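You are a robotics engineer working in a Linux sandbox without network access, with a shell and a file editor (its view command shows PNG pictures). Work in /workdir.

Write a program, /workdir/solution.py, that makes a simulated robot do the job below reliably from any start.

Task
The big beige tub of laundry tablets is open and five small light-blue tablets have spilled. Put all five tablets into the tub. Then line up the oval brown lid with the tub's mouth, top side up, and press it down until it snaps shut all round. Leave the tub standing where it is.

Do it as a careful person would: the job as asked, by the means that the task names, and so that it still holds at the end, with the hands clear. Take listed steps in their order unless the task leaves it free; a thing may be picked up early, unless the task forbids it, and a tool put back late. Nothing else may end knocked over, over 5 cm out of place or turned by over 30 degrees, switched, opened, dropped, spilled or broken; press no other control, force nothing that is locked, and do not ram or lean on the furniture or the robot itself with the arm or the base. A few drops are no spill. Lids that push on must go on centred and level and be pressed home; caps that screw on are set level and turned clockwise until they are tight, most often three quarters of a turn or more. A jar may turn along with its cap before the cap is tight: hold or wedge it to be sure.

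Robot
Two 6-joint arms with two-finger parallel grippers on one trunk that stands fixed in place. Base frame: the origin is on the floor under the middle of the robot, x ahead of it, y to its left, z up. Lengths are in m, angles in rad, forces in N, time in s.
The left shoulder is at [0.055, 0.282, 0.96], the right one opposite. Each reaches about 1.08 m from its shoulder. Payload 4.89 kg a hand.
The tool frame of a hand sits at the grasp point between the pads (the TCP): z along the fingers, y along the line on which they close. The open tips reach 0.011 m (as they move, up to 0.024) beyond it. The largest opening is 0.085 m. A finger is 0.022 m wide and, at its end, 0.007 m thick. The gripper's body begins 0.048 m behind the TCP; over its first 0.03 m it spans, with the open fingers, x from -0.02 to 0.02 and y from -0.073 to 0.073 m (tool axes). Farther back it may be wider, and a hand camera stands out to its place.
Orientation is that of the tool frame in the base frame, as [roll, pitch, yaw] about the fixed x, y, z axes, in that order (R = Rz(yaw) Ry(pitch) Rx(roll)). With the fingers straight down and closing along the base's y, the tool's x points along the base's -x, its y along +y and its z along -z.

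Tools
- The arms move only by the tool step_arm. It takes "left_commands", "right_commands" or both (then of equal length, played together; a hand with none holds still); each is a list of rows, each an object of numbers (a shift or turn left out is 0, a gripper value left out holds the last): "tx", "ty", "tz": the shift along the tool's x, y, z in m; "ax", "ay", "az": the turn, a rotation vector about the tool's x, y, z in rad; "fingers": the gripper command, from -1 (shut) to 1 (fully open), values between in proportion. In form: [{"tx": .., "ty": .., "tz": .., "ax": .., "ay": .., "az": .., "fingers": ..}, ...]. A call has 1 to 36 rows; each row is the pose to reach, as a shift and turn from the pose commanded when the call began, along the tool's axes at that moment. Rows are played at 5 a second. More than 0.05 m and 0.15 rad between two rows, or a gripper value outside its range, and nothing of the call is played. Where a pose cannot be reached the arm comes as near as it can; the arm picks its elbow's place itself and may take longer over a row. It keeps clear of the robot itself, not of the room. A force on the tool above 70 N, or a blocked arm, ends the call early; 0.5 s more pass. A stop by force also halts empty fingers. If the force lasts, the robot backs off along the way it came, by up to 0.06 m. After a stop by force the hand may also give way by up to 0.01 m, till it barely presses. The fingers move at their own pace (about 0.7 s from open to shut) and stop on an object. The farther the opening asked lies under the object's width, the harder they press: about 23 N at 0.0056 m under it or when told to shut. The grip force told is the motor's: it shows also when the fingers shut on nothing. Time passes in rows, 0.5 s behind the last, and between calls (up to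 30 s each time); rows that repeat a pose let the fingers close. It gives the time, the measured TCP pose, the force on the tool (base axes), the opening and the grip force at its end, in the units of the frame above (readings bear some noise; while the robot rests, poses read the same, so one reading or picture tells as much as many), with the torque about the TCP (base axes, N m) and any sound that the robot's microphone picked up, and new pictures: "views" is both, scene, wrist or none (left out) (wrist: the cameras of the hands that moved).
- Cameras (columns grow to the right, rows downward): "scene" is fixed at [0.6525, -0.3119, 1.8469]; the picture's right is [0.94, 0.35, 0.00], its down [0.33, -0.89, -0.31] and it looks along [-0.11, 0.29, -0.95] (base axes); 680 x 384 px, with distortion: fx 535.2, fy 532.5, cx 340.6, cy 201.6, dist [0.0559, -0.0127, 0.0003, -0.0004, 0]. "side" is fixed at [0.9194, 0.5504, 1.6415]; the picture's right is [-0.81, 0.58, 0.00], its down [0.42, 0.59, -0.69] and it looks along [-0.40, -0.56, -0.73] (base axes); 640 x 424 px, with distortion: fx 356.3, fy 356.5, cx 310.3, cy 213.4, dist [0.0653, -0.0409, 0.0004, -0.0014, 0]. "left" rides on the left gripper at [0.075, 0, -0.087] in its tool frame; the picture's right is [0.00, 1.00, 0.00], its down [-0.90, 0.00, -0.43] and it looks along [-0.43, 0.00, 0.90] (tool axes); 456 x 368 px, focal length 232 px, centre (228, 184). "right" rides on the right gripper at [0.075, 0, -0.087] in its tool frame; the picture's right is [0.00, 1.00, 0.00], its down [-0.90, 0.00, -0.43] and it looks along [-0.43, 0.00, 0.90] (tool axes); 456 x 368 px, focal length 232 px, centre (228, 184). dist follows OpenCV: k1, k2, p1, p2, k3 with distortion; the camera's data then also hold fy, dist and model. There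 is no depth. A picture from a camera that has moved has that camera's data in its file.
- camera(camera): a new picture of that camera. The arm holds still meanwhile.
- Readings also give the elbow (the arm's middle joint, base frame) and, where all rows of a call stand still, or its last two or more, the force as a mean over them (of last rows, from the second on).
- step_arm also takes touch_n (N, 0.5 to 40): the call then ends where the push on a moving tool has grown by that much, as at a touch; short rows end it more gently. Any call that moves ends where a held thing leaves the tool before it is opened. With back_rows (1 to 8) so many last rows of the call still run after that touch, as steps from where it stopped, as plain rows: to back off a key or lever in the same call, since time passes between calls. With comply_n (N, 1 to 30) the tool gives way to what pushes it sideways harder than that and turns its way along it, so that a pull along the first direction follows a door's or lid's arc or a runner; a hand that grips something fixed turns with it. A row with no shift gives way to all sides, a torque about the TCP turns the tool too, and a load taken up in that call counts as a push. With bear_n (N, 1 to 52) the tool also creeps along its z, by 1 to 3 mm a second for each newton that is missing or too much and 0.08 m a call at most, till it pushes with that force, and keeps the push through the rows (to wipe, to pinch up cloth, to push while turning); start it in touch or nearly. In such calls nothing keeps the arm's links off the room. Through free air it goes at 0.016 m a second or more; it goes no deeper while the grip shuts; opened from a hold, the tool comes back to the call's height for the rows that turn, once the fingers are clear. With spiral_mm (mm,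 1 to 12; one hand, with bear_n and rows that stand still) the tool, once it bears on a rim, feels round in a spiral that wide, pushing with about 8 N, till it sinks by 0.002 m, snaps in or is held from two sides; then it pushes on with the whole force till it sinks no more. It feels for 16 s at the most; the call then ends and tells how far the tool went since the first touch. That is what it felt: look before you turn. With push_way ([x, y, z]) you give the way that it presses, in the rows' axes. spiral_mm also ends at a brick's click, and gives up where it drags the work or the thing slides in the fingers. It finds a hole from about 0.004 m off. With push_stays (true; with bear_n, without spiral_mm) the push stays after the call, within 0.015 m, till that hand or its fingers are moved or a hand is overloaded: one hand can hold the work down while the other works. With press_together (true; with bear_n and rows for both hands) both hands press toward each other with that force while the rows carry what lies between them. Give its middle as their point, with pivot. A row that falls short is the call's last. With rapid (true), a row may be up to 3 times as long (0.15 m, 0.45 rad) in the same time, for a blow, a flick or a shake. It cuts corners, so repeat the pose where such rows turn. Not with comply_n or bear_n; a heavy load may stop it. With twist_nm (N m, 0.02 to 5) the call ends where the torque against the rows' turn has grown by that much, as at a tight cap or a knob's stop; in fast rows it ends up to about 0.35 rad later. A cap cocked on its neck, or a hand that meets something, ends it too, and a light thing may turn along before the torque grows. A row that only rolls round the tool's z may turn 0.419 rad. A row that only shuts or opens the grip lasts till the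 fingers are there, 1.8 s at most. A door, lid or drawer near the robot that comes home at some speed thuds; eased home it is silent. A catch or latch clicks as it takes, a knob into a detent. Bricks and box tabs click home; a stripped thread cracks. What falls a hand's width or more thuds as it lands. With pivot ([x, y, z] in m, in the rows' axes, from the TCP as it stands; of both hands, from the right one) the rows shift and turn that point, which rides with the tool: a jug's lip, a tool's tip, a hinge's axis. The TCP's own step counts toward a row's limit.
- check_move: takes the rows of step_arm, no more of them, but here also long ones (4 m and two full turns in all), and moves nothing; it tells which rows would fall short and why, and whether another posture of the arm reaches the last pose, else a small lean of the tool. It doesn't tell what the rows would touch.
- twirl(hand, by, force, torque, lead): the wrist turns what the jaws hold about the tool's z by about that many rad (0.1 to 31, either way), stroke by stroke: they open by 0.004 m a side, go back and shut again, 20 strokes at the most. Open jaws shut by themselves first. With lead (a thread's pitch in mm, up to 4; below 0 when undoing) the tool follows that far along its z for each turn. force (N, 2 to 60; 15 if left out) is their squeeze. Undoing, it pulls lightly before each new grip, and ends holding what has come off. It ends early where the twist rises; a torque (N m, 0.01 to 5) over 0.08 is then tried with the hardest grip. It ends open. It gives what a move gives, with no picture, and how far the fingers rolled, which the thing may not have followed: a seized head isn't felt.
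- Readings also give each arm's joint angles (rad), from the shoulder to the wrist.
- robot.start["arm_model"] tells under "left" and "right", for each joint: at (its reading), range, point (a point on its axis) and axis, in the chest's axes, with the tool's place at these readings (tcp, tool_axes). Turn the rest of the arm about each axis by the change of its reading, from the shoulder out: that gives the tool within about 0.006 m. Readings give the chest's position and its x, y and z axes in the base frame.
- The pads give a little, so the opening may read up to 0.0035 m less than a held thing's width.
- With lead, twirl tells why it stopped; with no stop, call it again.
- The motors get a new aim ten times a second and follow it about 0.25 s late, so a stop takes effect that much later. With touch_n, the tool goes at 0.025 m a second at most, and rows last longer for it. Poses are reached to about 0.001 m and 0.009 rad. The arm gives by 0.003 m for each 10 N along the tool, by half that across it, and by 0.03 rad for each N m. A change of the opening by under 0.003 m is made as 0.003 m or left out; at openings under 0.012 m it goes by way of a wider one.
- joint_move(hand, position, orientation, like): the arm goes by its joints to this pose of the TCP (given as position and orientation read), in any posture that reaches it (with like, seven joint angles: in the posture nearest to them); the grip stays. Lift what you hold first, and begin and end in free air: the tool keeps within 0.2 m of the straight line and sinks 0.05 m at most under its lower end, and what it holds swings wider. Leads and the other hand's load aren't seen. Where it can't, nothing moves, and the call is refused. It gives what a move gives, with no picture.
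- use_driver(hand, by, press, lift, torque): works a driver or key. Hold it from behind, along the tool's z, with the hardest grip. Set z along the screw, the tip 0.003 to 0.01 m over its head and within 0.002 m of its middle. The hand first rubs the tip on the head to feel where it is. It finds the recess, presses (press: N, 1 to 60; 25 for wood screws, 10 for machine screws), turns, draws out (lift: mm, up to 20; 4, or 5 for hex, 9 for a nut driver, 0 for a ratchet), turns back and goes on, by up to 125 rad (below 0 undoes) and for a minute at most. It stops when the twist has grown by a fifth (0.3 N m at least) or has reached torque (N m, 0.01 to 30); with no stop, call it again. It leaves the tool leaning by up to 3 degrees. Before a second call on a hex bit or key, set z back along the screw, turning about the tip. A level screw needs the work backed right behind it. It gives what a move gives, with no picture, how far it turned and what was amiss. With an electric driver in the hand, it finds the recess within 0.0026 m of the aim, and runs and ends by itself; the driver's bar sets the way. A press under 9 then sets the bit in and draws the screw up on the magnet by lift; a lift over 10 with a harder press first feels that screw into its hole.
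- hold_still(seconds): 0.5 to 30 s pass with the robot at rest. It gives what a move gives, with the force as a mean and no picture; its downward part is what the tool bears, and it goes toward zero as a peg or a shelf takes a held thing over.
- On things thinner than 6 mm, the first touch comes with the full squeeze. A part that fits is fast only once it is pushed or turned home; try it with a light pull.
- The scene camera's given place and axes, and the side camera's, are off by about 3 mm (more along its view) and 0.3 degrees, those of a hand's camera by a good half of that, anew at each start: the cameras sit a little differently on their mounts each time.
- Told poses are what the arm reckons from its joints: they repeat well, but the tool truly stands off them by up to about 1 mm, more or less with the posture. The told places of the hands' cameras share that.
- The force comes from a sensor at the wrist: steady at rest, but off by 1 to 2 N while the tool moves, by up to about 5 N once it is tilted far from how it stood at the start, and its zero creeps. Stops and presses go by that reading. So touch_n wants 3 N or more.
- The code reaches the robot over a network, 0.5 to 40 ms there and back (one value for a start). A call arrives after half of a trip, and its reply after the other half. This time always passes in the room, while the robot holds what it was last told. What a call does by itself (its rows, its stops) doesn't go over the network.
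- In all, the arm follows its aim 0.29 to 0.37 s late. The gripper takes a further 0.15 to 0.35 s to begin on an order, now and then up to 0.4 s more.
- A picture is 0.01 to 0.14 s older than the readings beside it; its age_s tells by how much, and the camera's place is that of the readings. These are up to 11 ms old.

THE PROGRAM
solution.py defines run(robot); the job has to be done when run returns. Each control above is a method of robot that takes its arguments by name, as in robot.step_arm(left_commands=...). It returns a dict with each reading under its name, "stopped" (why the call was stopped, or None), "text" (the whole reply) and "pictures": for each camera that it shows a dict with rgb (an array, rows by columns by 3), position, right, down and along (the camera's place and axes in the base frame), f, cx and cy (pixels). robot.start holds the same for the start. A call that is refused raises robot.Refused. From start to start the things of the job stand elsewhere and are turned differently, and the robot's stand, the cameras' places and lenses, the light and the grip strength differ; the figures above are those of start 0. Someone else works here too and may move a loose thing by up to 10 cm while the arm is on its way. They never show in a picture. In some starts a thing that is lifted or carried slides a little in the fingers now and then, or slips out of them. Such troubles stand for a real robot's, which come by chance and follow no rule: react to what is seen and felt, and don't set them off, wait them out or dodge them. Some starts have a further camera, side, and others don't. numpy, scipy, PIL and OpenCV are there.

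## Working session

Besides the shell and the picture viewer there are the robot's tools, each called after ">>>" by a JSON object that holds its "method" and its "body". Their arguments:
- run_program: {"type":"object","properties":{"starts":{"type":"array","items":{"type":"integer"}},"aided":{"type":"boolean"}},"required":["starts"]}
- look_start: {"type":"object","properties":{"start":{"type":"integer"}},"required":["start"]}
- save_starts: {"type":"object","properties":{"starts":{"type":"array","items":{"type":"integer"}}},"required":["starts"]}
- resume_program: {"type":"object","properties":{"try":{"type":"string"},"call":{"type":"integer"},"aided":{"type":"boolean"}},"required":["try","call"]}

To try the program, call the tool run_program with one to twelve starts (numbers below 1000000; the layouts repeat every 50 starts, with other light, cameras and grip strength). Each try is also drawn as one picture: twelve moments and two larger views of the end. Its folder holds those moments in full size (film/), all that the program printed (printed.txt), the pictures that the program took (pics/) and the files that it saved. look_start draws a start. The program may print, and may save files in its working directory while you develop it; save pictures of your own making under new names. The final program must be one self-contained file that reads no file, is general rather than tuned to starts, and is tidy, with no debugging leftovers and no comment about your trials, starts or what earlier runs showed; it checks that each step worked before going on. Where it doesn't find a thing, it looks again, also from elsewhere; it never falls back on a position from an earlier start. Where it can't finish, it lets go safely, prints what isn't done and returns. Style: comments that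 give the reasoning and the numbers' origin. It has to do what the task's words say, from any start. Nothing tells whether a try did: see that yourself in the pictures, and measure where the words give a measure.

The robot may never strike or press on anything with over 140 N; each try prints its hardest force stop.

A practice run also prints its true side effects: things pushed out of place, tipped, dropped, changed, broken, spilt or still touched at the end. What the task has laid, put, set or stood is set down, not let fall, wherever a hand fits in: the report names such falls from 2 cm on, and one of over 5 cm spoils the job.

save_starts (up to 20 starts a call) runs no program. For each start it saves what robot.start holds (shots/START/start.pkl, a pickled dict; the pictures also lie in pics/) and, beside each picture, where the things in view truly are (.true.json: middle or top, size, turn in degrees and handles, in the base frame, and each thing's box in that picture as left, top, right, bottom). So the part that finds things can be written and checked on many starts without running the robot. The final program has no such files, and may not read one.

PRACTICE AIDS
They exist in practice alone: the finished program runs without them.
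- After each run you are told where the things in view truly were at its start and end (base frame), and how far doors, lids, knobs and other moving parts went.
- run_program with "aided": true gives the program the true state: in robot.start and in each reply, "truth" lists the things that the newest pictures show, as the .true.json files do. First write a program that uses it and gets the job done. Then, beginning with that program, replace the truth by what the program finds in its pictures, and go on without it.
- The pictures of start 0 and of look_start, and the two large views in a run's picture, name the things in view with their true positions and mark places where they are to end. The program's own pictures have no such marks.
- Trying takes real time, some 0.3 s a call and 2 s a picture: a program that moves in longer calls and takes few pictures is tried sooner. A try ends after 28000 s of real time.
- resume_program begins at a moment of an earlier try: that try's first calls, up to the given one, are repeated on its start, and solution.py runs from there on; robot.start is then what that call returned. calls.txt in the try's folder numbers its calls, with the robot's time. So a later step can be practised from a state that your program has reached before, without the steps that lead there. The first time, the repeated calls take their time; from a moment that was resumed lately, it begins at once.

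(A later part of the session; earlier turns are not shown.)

View /workdir/v/in.png

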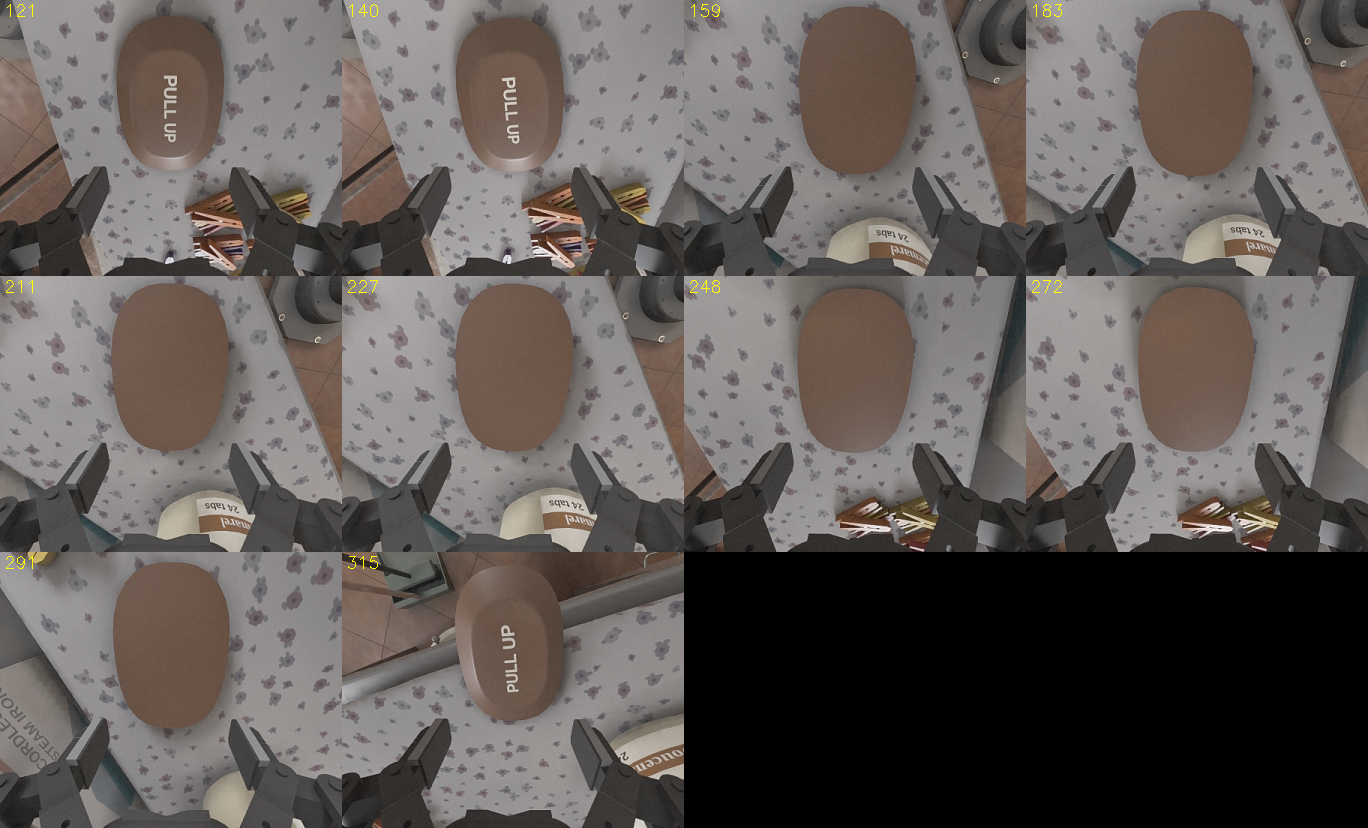

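```bash
cd /workdir && cat build.sh && cat ed.py && cat dev/a_head.py && cat dev/b_vision.py
```

```text
#!/bin/bash
cd /workdir; cat dev/a_head.py dev/b_vision.py dev/c_plan.py dev/d_arm.py dev/e_job.py > solution.py
[ "$1" = final ] || cat dev/z_trace.py >> solution.py
python -m py_compile solution.py && wc -l solution.py
def sub(f,old,new):
    s=open(f).read(); assert s.count(old)==1,(f,old[:50],s.count(old)); open(f,'w').write(s.replace(old,new))
def between(f,a,b,new):
    s=open(f).read(); i=s.index(a); j=s.index(b,i) if b else len(s); open(f,'w').write(s[:i]+new+s[j:])
A,B,C,D,E=['dev/'+f for f in ('a_head.py','b_vision.py','c_plan.py','d_arm.py','e_job.py')]
"""Put five laundry tablets into their tub, set the oval lid on it and press it shut.

The fixed cameras find the things roughly, the hand cameras measure them from close by just
before each grasp or release, and every path is checked against a model of arm, tub and room.
Lengths are in m, angles in rad, forces in N; places are in the base frame unless said otherwise.
"""
from collections import namedtuple
from contextlib import suppress
from itertools import product

import cv2
import numpy as np
from scipy.ndimage import map_coordinates
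from scipy.optimize import least_squares
from scipy.spatial import cKDTree
from scipy.spatial.transform import Rotation

# ------------------------------------------------------------------------------------------------
# Sizes of the things, measured in close pictures. Where they stand is found anew at each run.
# ------------------------------------------------------------------------------------------------
BOARD_Z = 0.766                     # top of the ironing board
TABLE_Z = 0.720                     # top of the table under it
BOARD_SIZE = (0.333, 1.03)          # along x and y; it lies square to the robot
RIM_Z = BOARD_Z + 0.212
OVAL_POWER = 2.6                    # tub and lid are superellipses of this power
MOUTH = (0.0676, 0.0455)            # half axes of the rim's inner edge
TUB_PROFILE = np.array([            # height, half length and half width of the barrel's outside
    [BOARD_Z, 0.088, 0.058], [0.80, 0.098, 0.066], [0.86, 0.108, 0.073],
    [0.92, 0.104, 0.070], [RIM_Z, 0.071, 0.048]])
LID = (0.074, 0.050)                # half axes of the lid's upright skirt
LID_TOP = (0.050, 0.033)            # half axes of its flat top
SKIRT_H, LID_H = 0.008, 0.020
TABLET = (0.038, 0.028, 0.018)      # a blue layer on a white one
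TABLET_COUNT = 5

# Other things in the room, as boxes (x0, x1, y0, y1, top) from the board's near left corner.
FURNISHINGS = np.array([
    [0.358, 0.53, -0.63, -0.290, 0.862],    # the iron's carton
    [0.366, 0.53, -0.38, -0.338, 0.905],    # the iron's handle, which slopes up and away
    [0.388, 0.53, -0.38, -0.338, 0.940],
    [0.415, 0.53, -0.42, -0.300, 0.975],    # the iron's body
    [0.460, 0.53, -0.41, -0.310, 1.015],
    [0.520, 0.66, -0.64, -0.280, 0.980],    # the carton's open flap
    [0.350, 0.70, -1.20, -0.80, 1.080],     # bottles
    [0.150, 0.34, -0.97, -0.69, 0.800],     # clothes pegs
    [0.250, 0.62, 0.07, 0.27, 0.800],       # the iron's dock
    [-0.300, -0.16, -0.86, -0.74, 1.090],   # handles of broom and dustpan
    [0.680, 0.90, -1.50, 1.50, 2.000]])     # the wall

Oval = namedtuple("Oval", "centre yaw score")           # centre: of the mouth, of the lid's base
Tablet = namedtuple("Tablet", "centre yaw size score")  # size: along yaw, across it, upright


def turn_z(yaw):
    c, s = np.cos(yaw), np.sin(yaw)
    return np.array([[c, -s, 0], [s, c, 0], [0, 0, 1.0]])


def wrap(angle, period=2 * np.pi):
    return (angle + period / 2) % period - period / 2


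def unit(v):
    return v / np.linalg.norm(v, axis=-1, keepdims=True)


def apart(a, b):
    """Distance seen from above."""
    return float(np.hypot(a[0] - b[0], a[1] - b[1]))


def on_tub(oval):
    return oval.centre[2] > RIM_Z - 0.02


def oval_radius(u, v, a, b):
    """1 on the oval, less inside it."""
    return (np.abs(u / a) ** OVAL_POWER + np.abs(v / b) ** OVAL_POWER) ** (1 / OVAL_POWER)


def oval_points(axes, height=0.0, count=120):
    t = np.linspace(0, 2 * np.pi, count, endpoint=False)
    r = 1 / oval_radius(np.cos(t), np.sin(t), *axes)
    return np.column_stack([r * np.cos(t), r * np.sin(t), np.full(count, height)])


def tip_reach(opening):
    """How far the finger tips stand beyond the TCP, as felt on a flat top at each opening."""
    return np.interp(opening, [0.0, 0.028, 0.05, 0.07, 0.085], [0.024, 0.0235, 0.0208, 0.016, 0.011])


# ------------------------------------------------------------------------------------------------
# Seeing
# ------------------------------------------------------------------------------------------------
LIGHT, RED, GREEN = 0, 1, 2


class View:
    """One picture, as log brightness, log(red / blue) and excess green.

    Once placed in the room, all three are 0 on the board's grey cover, whatever the light and the camera.
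    """

    def __init__(self, picture, hand=None):
        self.position = np.array(picture["position"], float)
        self.axes = np.column_stack([picture["right"], picture["down"], picture["along"]])
        self.focal = np.array([picture["f"], picture.get("fy", picture["f"])], float)
        self.middle = np.array([picture["cx"], picture["cy"]]) - 0.5    # as an array index
        self.dist = picture.get("dist")
        self.hand = hand                                                # TCP, tool axes, opening
        self.corner = self.tub = None
        self.rgb = cv2.GaussianBlur(np.asarray(picture["rgb"], np.float32), (0, 0), 0.6) + 3
        r, g, b = np.moveaxis(np.log(self.rgb), -1, 0)
        self.colour = np.dstack([(r + g + b) / 3, r - b, g - (r + b) / 2])

    def project(self, points):
        q = (np.asarray(points) - self.position) @ self.axes
        depth = np.maximum(q[..., 2], 1e-3)
        x, y = q[..., 0] / depth, q[..., 1] / depth
        if self.dist is not None:
            k1, k2, p1, p2, k3 = self.dist
            r2 = np.minimum(x * x + y * y, 1.5)     # the polynomial folds back far outside
            k = 1 + r2 * (k1 + r2 * (k2 + r2 * k3))
            x, y = (x * k + 2 * p1 * x * y + p2 * (r2 + 2 * x * x),
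                    y * k + p1 * (r2 + 2 * y * y) + 2 * p2 * x * y)
        return np.stack([x, y], -1) * self.focal + self.middle

    def shows(self, points):
        """Which points are in the picture, and not hidden by the hand or by anything known."""
        points = np.asarray(points)
        uv = self.project(points)
        seen = ((uv > 2) & (uv < np.array(self.rgb.shape[1::-1]) - 3)).all(-1)
        if self.hand is not None:
            # The gripper is a slab about its x = 0 plane: see where each ray crosses its faces.
            tcp, axes, opening = self.hand
            eye, q = (self.position - tcp) @ axes, (points - tcp) @ axes
            for face in (0.012, -0.012):
                t = (eye[0] - face) / np.maximum(eye[0] - q[..., 0], 1e-6)
                y, z = eye[1] + t * (q[..., 1] - eye[1]), eye[2] + t * (q[..., 2] - eye[2])
                fingers = (z < tip_reach(opening) + 0.003) & (np.abs(y) > opening / 2 - 0.003)
                seen &= ~((t < 1) & (fingers | (z < -0.047)))
        if self.corner is not None:
            seen &= ~behind_furnishings(self.corner, self.position, points)
        if self.tub is not None:
            seen &= ~behind_tub(self.tub, self.position, points)
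        return seen

    def sample(self, points):
        uv = self.project(points).astype(np.float32)
        return cv2.remap(self.colour, uv[..., 0], uv[..., 1], cv2.INTER_LINEAR, borderMode=cv2.BORDER_REPLICATE)

    def place(self, corner, tub=None):
        """Note where board and tub stand, and take the cover's commonest colour as the grey card."""
        self.corner, self.tub = corner, tub
        points = level_grid(corner + [0.01, -0.68], corner + [0.32, -0.01], BOARD_Z, 0.003)
        colours = self.sample(points)[self.shows(points)]
        if len(colours) < 200:
            colours = self.colour[::4, ::4].reshape(-1, 3)
        self.colour -= np.median(colours[colours[:, LIGHT] >= np.percentile(colours[:, LIGHT], 35)], axis=0)
        return self


def behind_tub(tub, eye, points):
    """Whether the ray from the eye to each point passes through the tub."""
    e, q = ((p - tub.centre) @ turn_z(tub.yaw) for p in (eye, points))
    hidden = False
    for z in np.linspace(BOARD_Z + 0.02, RIM_Z, 9):
        a, b = (np.interp(z, TUB_PROFILE[:, 0], TUB_PROFILE[:, k]) for k in (1, 2))
        t = (eye[..., 2] - z) / (eye[..., 2] - points[..., 2])
        u, v = (e[..., k] + t * (q[..., k] - e[..., k]) for k in (0, 1))
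        hidden = hidden | ((oval_radius(u, v, a, b) < 1) & (t > 0) & (t < 0.98))
    return hidden


def behind_furnishings(corner, eye, points):
    """Whether the ray from the eye to each point meets one of the boxes, the wall apart."""
    hidden, ray = False, points - eye + 1e-9
    for x0, x1, y0, y1, top in FURNISHINGS[:-1]:
        a, b = ((np.array([corner[0] + x, corner[1] + y, z]) - eye) / ray for x, y, z in ((x0, y0, 0), (x1, y1, top)))
        enters, leaves = np.minimum(a, b).max(-1), np.maximum(a, b).min(-1)
        hidden = hidden | ((enters < leaves) & (enters < 1) & (leaves > 0))
    return hidden


def level_grid(low, high, z, step):
    """Points on a level plane; the first index runs along x, the second along y."""
    x, y = (low[k] + step * np.arange(round((high[k] - low[k]) / step) + 1) for k in (0, 1))
    return np.stack(np.broadcast_arrays(x[:, None], y[None, :], z), -1)


def ramp(value, none, full):
    return np.clip((value - none) / (full - none), 0, 1)


def interpolate(image, uv):
    return map_coordinates(image, (uv[..., 1], uv[..., 0]), order=1, mode="nearest")


def correlate(image, kernel):
    return cv2.filter2D(image.astype(np.float32), -1, kernel.astype(np.float32), borderType=cv2.BORDER_CONSTANT)


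def find_board(views):
    """The board's near left corner: its cover is brighter than the table along three edges."""
    step = 0.003
    points = level_grid((0.3, -0.6), (1.2, 0.8), BOARD_Z, step)
    width, length = round(BOARD_SIZE[0] / step), round(0.6 / step)
    total = 0
    for view in views:
        light, seen = view.sample(points)[..., LIGHT], view.shows(points)
        rise = [np.clip(np.roll(light, -2, k) - np.roll(light, 2, k), -0.15, 0.15)
                * (np.roll(seen, -2, k) & np.roll(seen, 2, k)) for k in (0, 1)]
        long_edge = cv2.blur(rise[0], (length, 1), anchor=(length - 1, 0), borderType=cv2.BORDER_CONSTANT)
        end_edge = cv2.blur(rise[1], (1, width), anchor=(0, 0), borderType=cv2.BORDER_CONSTANT)
        total = total + long_edge - np.roll(long_edge, -width, 0) - end_edge
    total = total[:-width]
    i, j = np.unravel_index(total.argmax(), total.shape)
    return points[i, j, :2] if total[i, j] > 0.15 else None


def find_oval(views, belongs, axes, z, low, high):
    """The best place and turn for an oval patch with none of its colour around it.

    belongs maps colours to 0..1. The score is 1 for a perfect patch seen whole in all views.
    """
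    step, half = 0.003, 32
    points = level_grid(np.array(low) - half * step, np.array(high) + half * step, z, step)
    seen = [view.shows(points) for view in views]
    votes = sum((belongs(view.sample(points)) - 0.5) * s for view, s in zip(views, seen))
    votes = votes / np.maximum(sum(s.astype(int) for s in seen), 1)
    offsets = level_grid([-half * step] * 2, [half * step] * 2, 0, step)
    best = Oval(None, 0, -1)
    for yaw in np.radians(np.arange(0, 180, 6)):
        q = offsets @ turn_z(yaw)
        r = oval_radius(q[..., 0], q[..., 1], *axes)
        inside, around = r < 0.97, (r > 1.03) & (r < 1.25)
        score = correlate(votes, inside / inside.sum() - around / around.sum())[half:-half, half:-half]
        i, j = np.unravel_index(score.argmax(), score.shape)
        if score[i, j] > best.score:
            best = Oval(points[i + half, j + half], yaw, float(score[i, j]))
    return best


def dark(colour):
    """The tub's inside has under half the cover's brightness."""
    return ramp(colour[..., LIGHT], -0.4, -0.75)


def brown(colour):
    """The lid's redness is about 0.44, less where it shines; the tub is brighter and greener."""
    return (ramp(colour[..., RED], 0.08, 0.22) * ramp(colour[..., LIGHT], -0.05, -0.25)
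            * ramp(colour[..., GREEN], 0.05, 0.01))


def blue(colour):
    """The tablets' redness is about -0.45; the cover's blue-grey flowers reach -0.15."""
    return ramp(colour[..., RED], -0.14, -0.32) * ramp(colour[..., GREEN], 0.0, 0.06)


def fit_outline(views, outline, oval, contrast, height_leeway):
    """Move a level outline onto the edges in the pictures.

    contrast rates the step from the colour just inside an edge to that just outside. The score is
    the part of the visible outline that ends on an edge, or 0 where too little of it shows.
    """
    x = first = np.r_[oval.centre, oval.yaw]
    leeway = np.array([0.02, 0.02, height_leeway, 0.2])
    for reach in (0.008, 0.004, 0.0015, 0.001):     # searched to either side of the outline
        edges = []
        for view in views:
            points = outline @ turn_z(x[3]).T + x[:3]
            uv = view.project(points)
            normal = unit(np.roll(uv, -1, 0) - np.roll(uv, 1, 0))[:, ::-1] * [1, -1]
            normal *= np.sign(np.sum((uv - uv.mean(0)) * normal))
            pixels = max(2.0, reach * view.focal[0] / np.linalg.norm(x[:3] - view.position))
            along = np.arange(-pixels - 1, pixels + 1.01, 0.25)
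            q = uv[:, None] + normal[:, None] * along[:, None]
            rgb = np.stack([interpolate(view.rgb[..., k], q) for k in range(3)], -1)
            steps = contrast(rgb[:, :-8], rgb[:, 8:])
            shown = view.shows(points)
            found = shown & (steps.max(1) > 0.06 * rgb[:, :4].mean((1, 2)))
            edges.append((view, found, uv + normal * along[steps.argmax(1) + 4, None], normal, shown))

        def misses(x):
            points = outline @ turn_z(x[3]).T + x[:3]
            return np.concatenate([((view.project(points) - at) * normal).sum(1)[found]
                                   for view, found, at, normal, _ in edges])

        def cost(x):
            # Edges of other things are outliers; the leeway holds what the edges leave open.
            miss = misses(x) / max(0.4, pixels / 5)
            return np.r_[np.sign(miss) * np.sqrt(np.log1p(miss ** 2)), (x - first) / leeway]

        x = least_squares(cost, x, x_scale=leeway, max_nfev=25).x
    shown = sum(edge[-1].sum() for edge in edges)
    score = (np.abs(misses(x)) < 0.8).sum() / shown if shown > 0.3 * len(outline) else 0.0
    return Oval(x[:3], x[3], float(score))


def fit_mouth(views, tub, height_leeway=1e-4):
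    return fit_outline(views, oval_points(MOUTH), tub, lambda inside, outside: (outside - inside).mean(-1),
                       height_leeway)


def fit_lid(view, lid):
    """From above, the outline is the skirt's upper edge; the cover holds more green and blue."""
    return fit_outline([view], oval_points(LID, SKIRT_H), lid,
                       lambda inside, outside: (outside - inside)[..., 1:].mean(-1), 0.002)


def find_tub(views, corner):
    """The tub's mouth, a dark oval at the rim's height; None where it does not show."""
    tub = find_oval(views, dark, MOUTH, RIM_Z, corner + [0.02, -0.75], corner + [0.32, -0.02])
    if tub.score < 0.4:
        return None
    tub = fit_mouth(views, fit_mouth(views, tub))
    return tub if tub.score > 0.3 else None


def find_lid(views, base_z, low, high):
    lid = find_oval(views, brown, LID, base_z + SKIRT_H, low, high)
    return lid._replace(centre=lid.centre - [0, 0, SKIRT_H]) if lid.score > 0.45 else None


PRINT_STEP = 0.0006     # about a pixel in a close look
PRINT_GRID = level_grid((-0.042, -0.015), (0.042, 0.015), LID_H, PRINT_STEP)


def whiteness(view, points):
    """Brightness over that of the surroundings, which drops the gloss and the shadows."""
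    light = interpolate(view.colour[..., LIGHT], view.project(points))
    return light - cv2.GaussianBlur(light, (0, 0), 8)


def read_print(view, lid):
    """The lettering on the lid's top. It shows the lid's place later on, when the outline stands
    against a floor of the same brown or is half outside the picture."""
    return whiteness(view, PRINT_GRID @ turn_z(lid.yaw).T + lid.centre)


def follow_print(view, lettering, lid):
    """The level lid by its lettering, within 0.018 and 0.25 rad of where it is expected.

    The score is the correlation with the lettering as first read.
    """
    wide = level_grid((-0.06, -0.033), (0.06, 0.033), LID_H, PRINT_STEP)
    best = (-1, None)
    for half_turn, turn, rise in product((0, np.pi), np.arange(-0.25, 0.26, 0.05), (-0.005, 0, 0.005)):
        yaw, centre = lid.yaw + half_turn + turn, lid.centre + [0, 0, rise]
        seen = whiteness(view, wide @ turn_z(yaw).T + centre)
        _, score, _, (j, i) = cv2.minMaxLoc(cv2.matchTemplate(seen, lettering, cv2.TM_CCOEFF_NORMED))
        if score > best[0]:
            best = (score, np.r_[centre + turn_z(yaw) @ (wide[i, j] - PRINT_GRID[0, 0]), yaw])

    shown = view.shows(PRINT_GRID @ turn_z(best[1][3]).T + best[1][:3])
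    shown = cv2.erode(shown.astype(np.uint8), np.ones((15, 15))) > 0
    if shown.mean() < 0.4:
        return lid._replace(score=0.0)

    def difference(x):
        seen, known = whiteness(view, PRINT_GRID @ turn_z(x[3]).T + x[:3])[shown].astype(float), lettering[shown]
        return unit(seen - seen.mean()) - unit(known - known.mean())

    # Counted from 1 in these units, the solver's trial steps are 0.02 mm and 0.0006 rad.
    units = np.array([0.001, 0.001, 0.001, 0.03])
    steps = least_squares(lambda d: difference(best[1] + (d - 1) * units), np.ones(4), diff_step=0.02, max_nfev=30).x
    x = best[1] + (steps - 1) * units
    return Oval(x[:3], lid.yaw + wrap(x[3] - lid.yaw, np.pi), float(1 - np.sum(difference(x) ** 2) / 2))


def tablet_postures():
    """Size as it lies, the side that is blue, and the turn after which it looks the same."""
    long, wide, thick = TABLET
    return [((long, wide, thick), (0, 0, 1), np.pi), ((long, wide, thick), (0, 0, -1), np.pi),
            ((long, thick, wide), (0, 1, 0), 2 * np.pi), ((wide, thick, long), (0, 1, 0), 2 * np.pi)]


def draw_tablet(eye, size, blue_side, yaw, step, half):
    """Masks of a tablet's blue faces, white top and white sides, as cast from the eye onto the
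    level plane through its middle. eye is given from that middle."""
    size, blue_side, axes = np.array(size), np.array(blue_side), turn_z(yaw)
    layer = size * (1 - 0.5 * np.abs(blue_side))
    corners = np.array(list(product((-0.5, 0.5), repeat=3)))
    image = np.zeros((4 * (2 * half + 1),) * 2, np.uint8)

    def paint(points, value):
        points = points @ axes.T
        cast = eye[:2] + (points[:, :2] - eye[:2]) * (eye[2] / (eye[2] - points[:, 2:]))
        pixels = np.round(16 * (4 * (cast[:, ::-1] / step + half) + 1.5)).astype(np.int32)
        cv2.fillConvexPoly(image, cv2.convexHull(pixels), value, shift=4)

    nearer = 1 if eye @ axes @ blue_side > 0 else -1
    for side in (-nearer, nearer):
        box = corners * layer + side * blue_side * size / 4
        paint(box, 1 if side > 0 else 3)
        if side < 0:
            paint(box[corners[:, 2] > 0], 2)
    return [cv2.resize((image == k).astype(np.float32), None, fx=0.25, fy=0.25, interpolation=cv2.INTER_AREA)
            for k in (1, 2, 3)]


def fit_tablet(view, near, floor, step):
    """The tablet that best explains the blue and white round a place, lying any way up.

    The score is 1 where every face has its colour and no blue is left over beside it.
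    """
    half, slack = round(0.04 / step), round(0.024 / step)

    def best_of(place, size, blue_side, yaws, slack):
        span = (half + slack) * step
        points = level_grid(place[:2] - span, place[:2] + span, floor + size[2] / 2, step)
        colour, seen = view.sample(points), view.shows(points)
        is_blue = blue(colour)
        cover = np.percentile(colour[..., LIGHT][seen], 60) if seen.any() else 0
        is_white = ramp(colour[..., LIGHT] - cover, 0.03, 0.13) * ramp(np.abs(colour[..., RED]), 0.25, 0.15)
        # White differs less from the cover than blue does, so it counts less.
        evidence = [((2 * is_blue - 1) * seen).astype(np.float32),
                    ((0.5 * (2 * is_white - 1) - is_blue) * seen).astype(np.float32),
                    (-is_blue * seen).astype(np.float32)]
        eye = view.position - [place[0], place[1], floor + size[2] / 2]
        fits = []
        for yaw in yaws:
            masks = draw_tablet(eye, size, blue_side, yaw, step, half)
            gain = sum(cv2.matchTemplate(e, m, cv2.TM_CCORR) for e, m in zip(evidence, masks))
            i, j = np.unravel_index(gain.argmax(), gain.shape)
            score = gain[i, j] / (masks[0].sum() + 0.5 * masks[1].sum())
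            fits.append((gain[i, j], Tablet(points[i + half, j + half], yaw, size, float(score)), blue_side))
        return max(fits, key=lambda fit: fit[0])

    rough = [best_of(near, size, side, np.arange(0, period, np.radians(12)), slack)
             for size, side, period in tablet_postures()]
    fine = [best_of(t.centre, t.size, side, t.yaw + np.radians(np.arange(-10, 11, 2)), 4)
            for _, t, side in sorted(rough, key=lambda fit: -fit[0])[:2]]
    return max(fine, key=lambda fit: fit[0])[1]


def floor_under(place, corner):
    x, y = place[0] - corner[0], corner[1] - place[1]
    return BOARD_Z if 0 < x < BOARD_SIZE[0] + 0.005 and 0 < y < BOARD_SIZE[1] else TABLE_Z


def blue_spots(view, low, high, z):
    """Middles of the blue patches that could be a tablet, or the blue edge of an upturned one."""
    step = 0.0015
    points = level_grid(low, high, z, step)
    mask = (blue(view.sample(points)) > 0.5) & view.shows(points)
    count, labels, stats, _ = cv2.connectedComponentsWithStats(mask.astype(np.uint8))
    face = TABLET[0] * TABLET[1] / step ** 2
    return [points[labels == k].mean(0) for k in range(1, count) if 0.05 < stats[k, cv2.CC_STAT_AREA] / face < 4]


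def find_tablets(view):
    """The tablets that a picture shows on the board or on the table beside it."""
    corner, eye, found = view.corner, view.position, []
    for spot in blue_spots(view, corner + [-0.03, -0.85], corner + [0.5, 0.2], BOARD_Z + 0.012):
        floor = floor_under(spot, corner)
        spot = eye + (spot - eye) * (eye[2] - floor - 0.012) / (eye[2] - spot[2])
        if view.shows(spot):
            found.append(fit_tablet(view, spot, floor, 0.001 if np.linalg.norm(spot - eye) < 0.22 else 0.002))
    return distinct(sorted((tablet for tablet in found if tablet.score > 0.33), key=lambda t: -t.score))


def distinct(tablets):
    """Of sightings too close together to be two tablets, keep the first."""
    kept = []
    for tablet in tablets:
        if all(apart(tablet.centre, other.centre) > 0.024 for other in kept):
            kept.append(tablet)
    return kept
```

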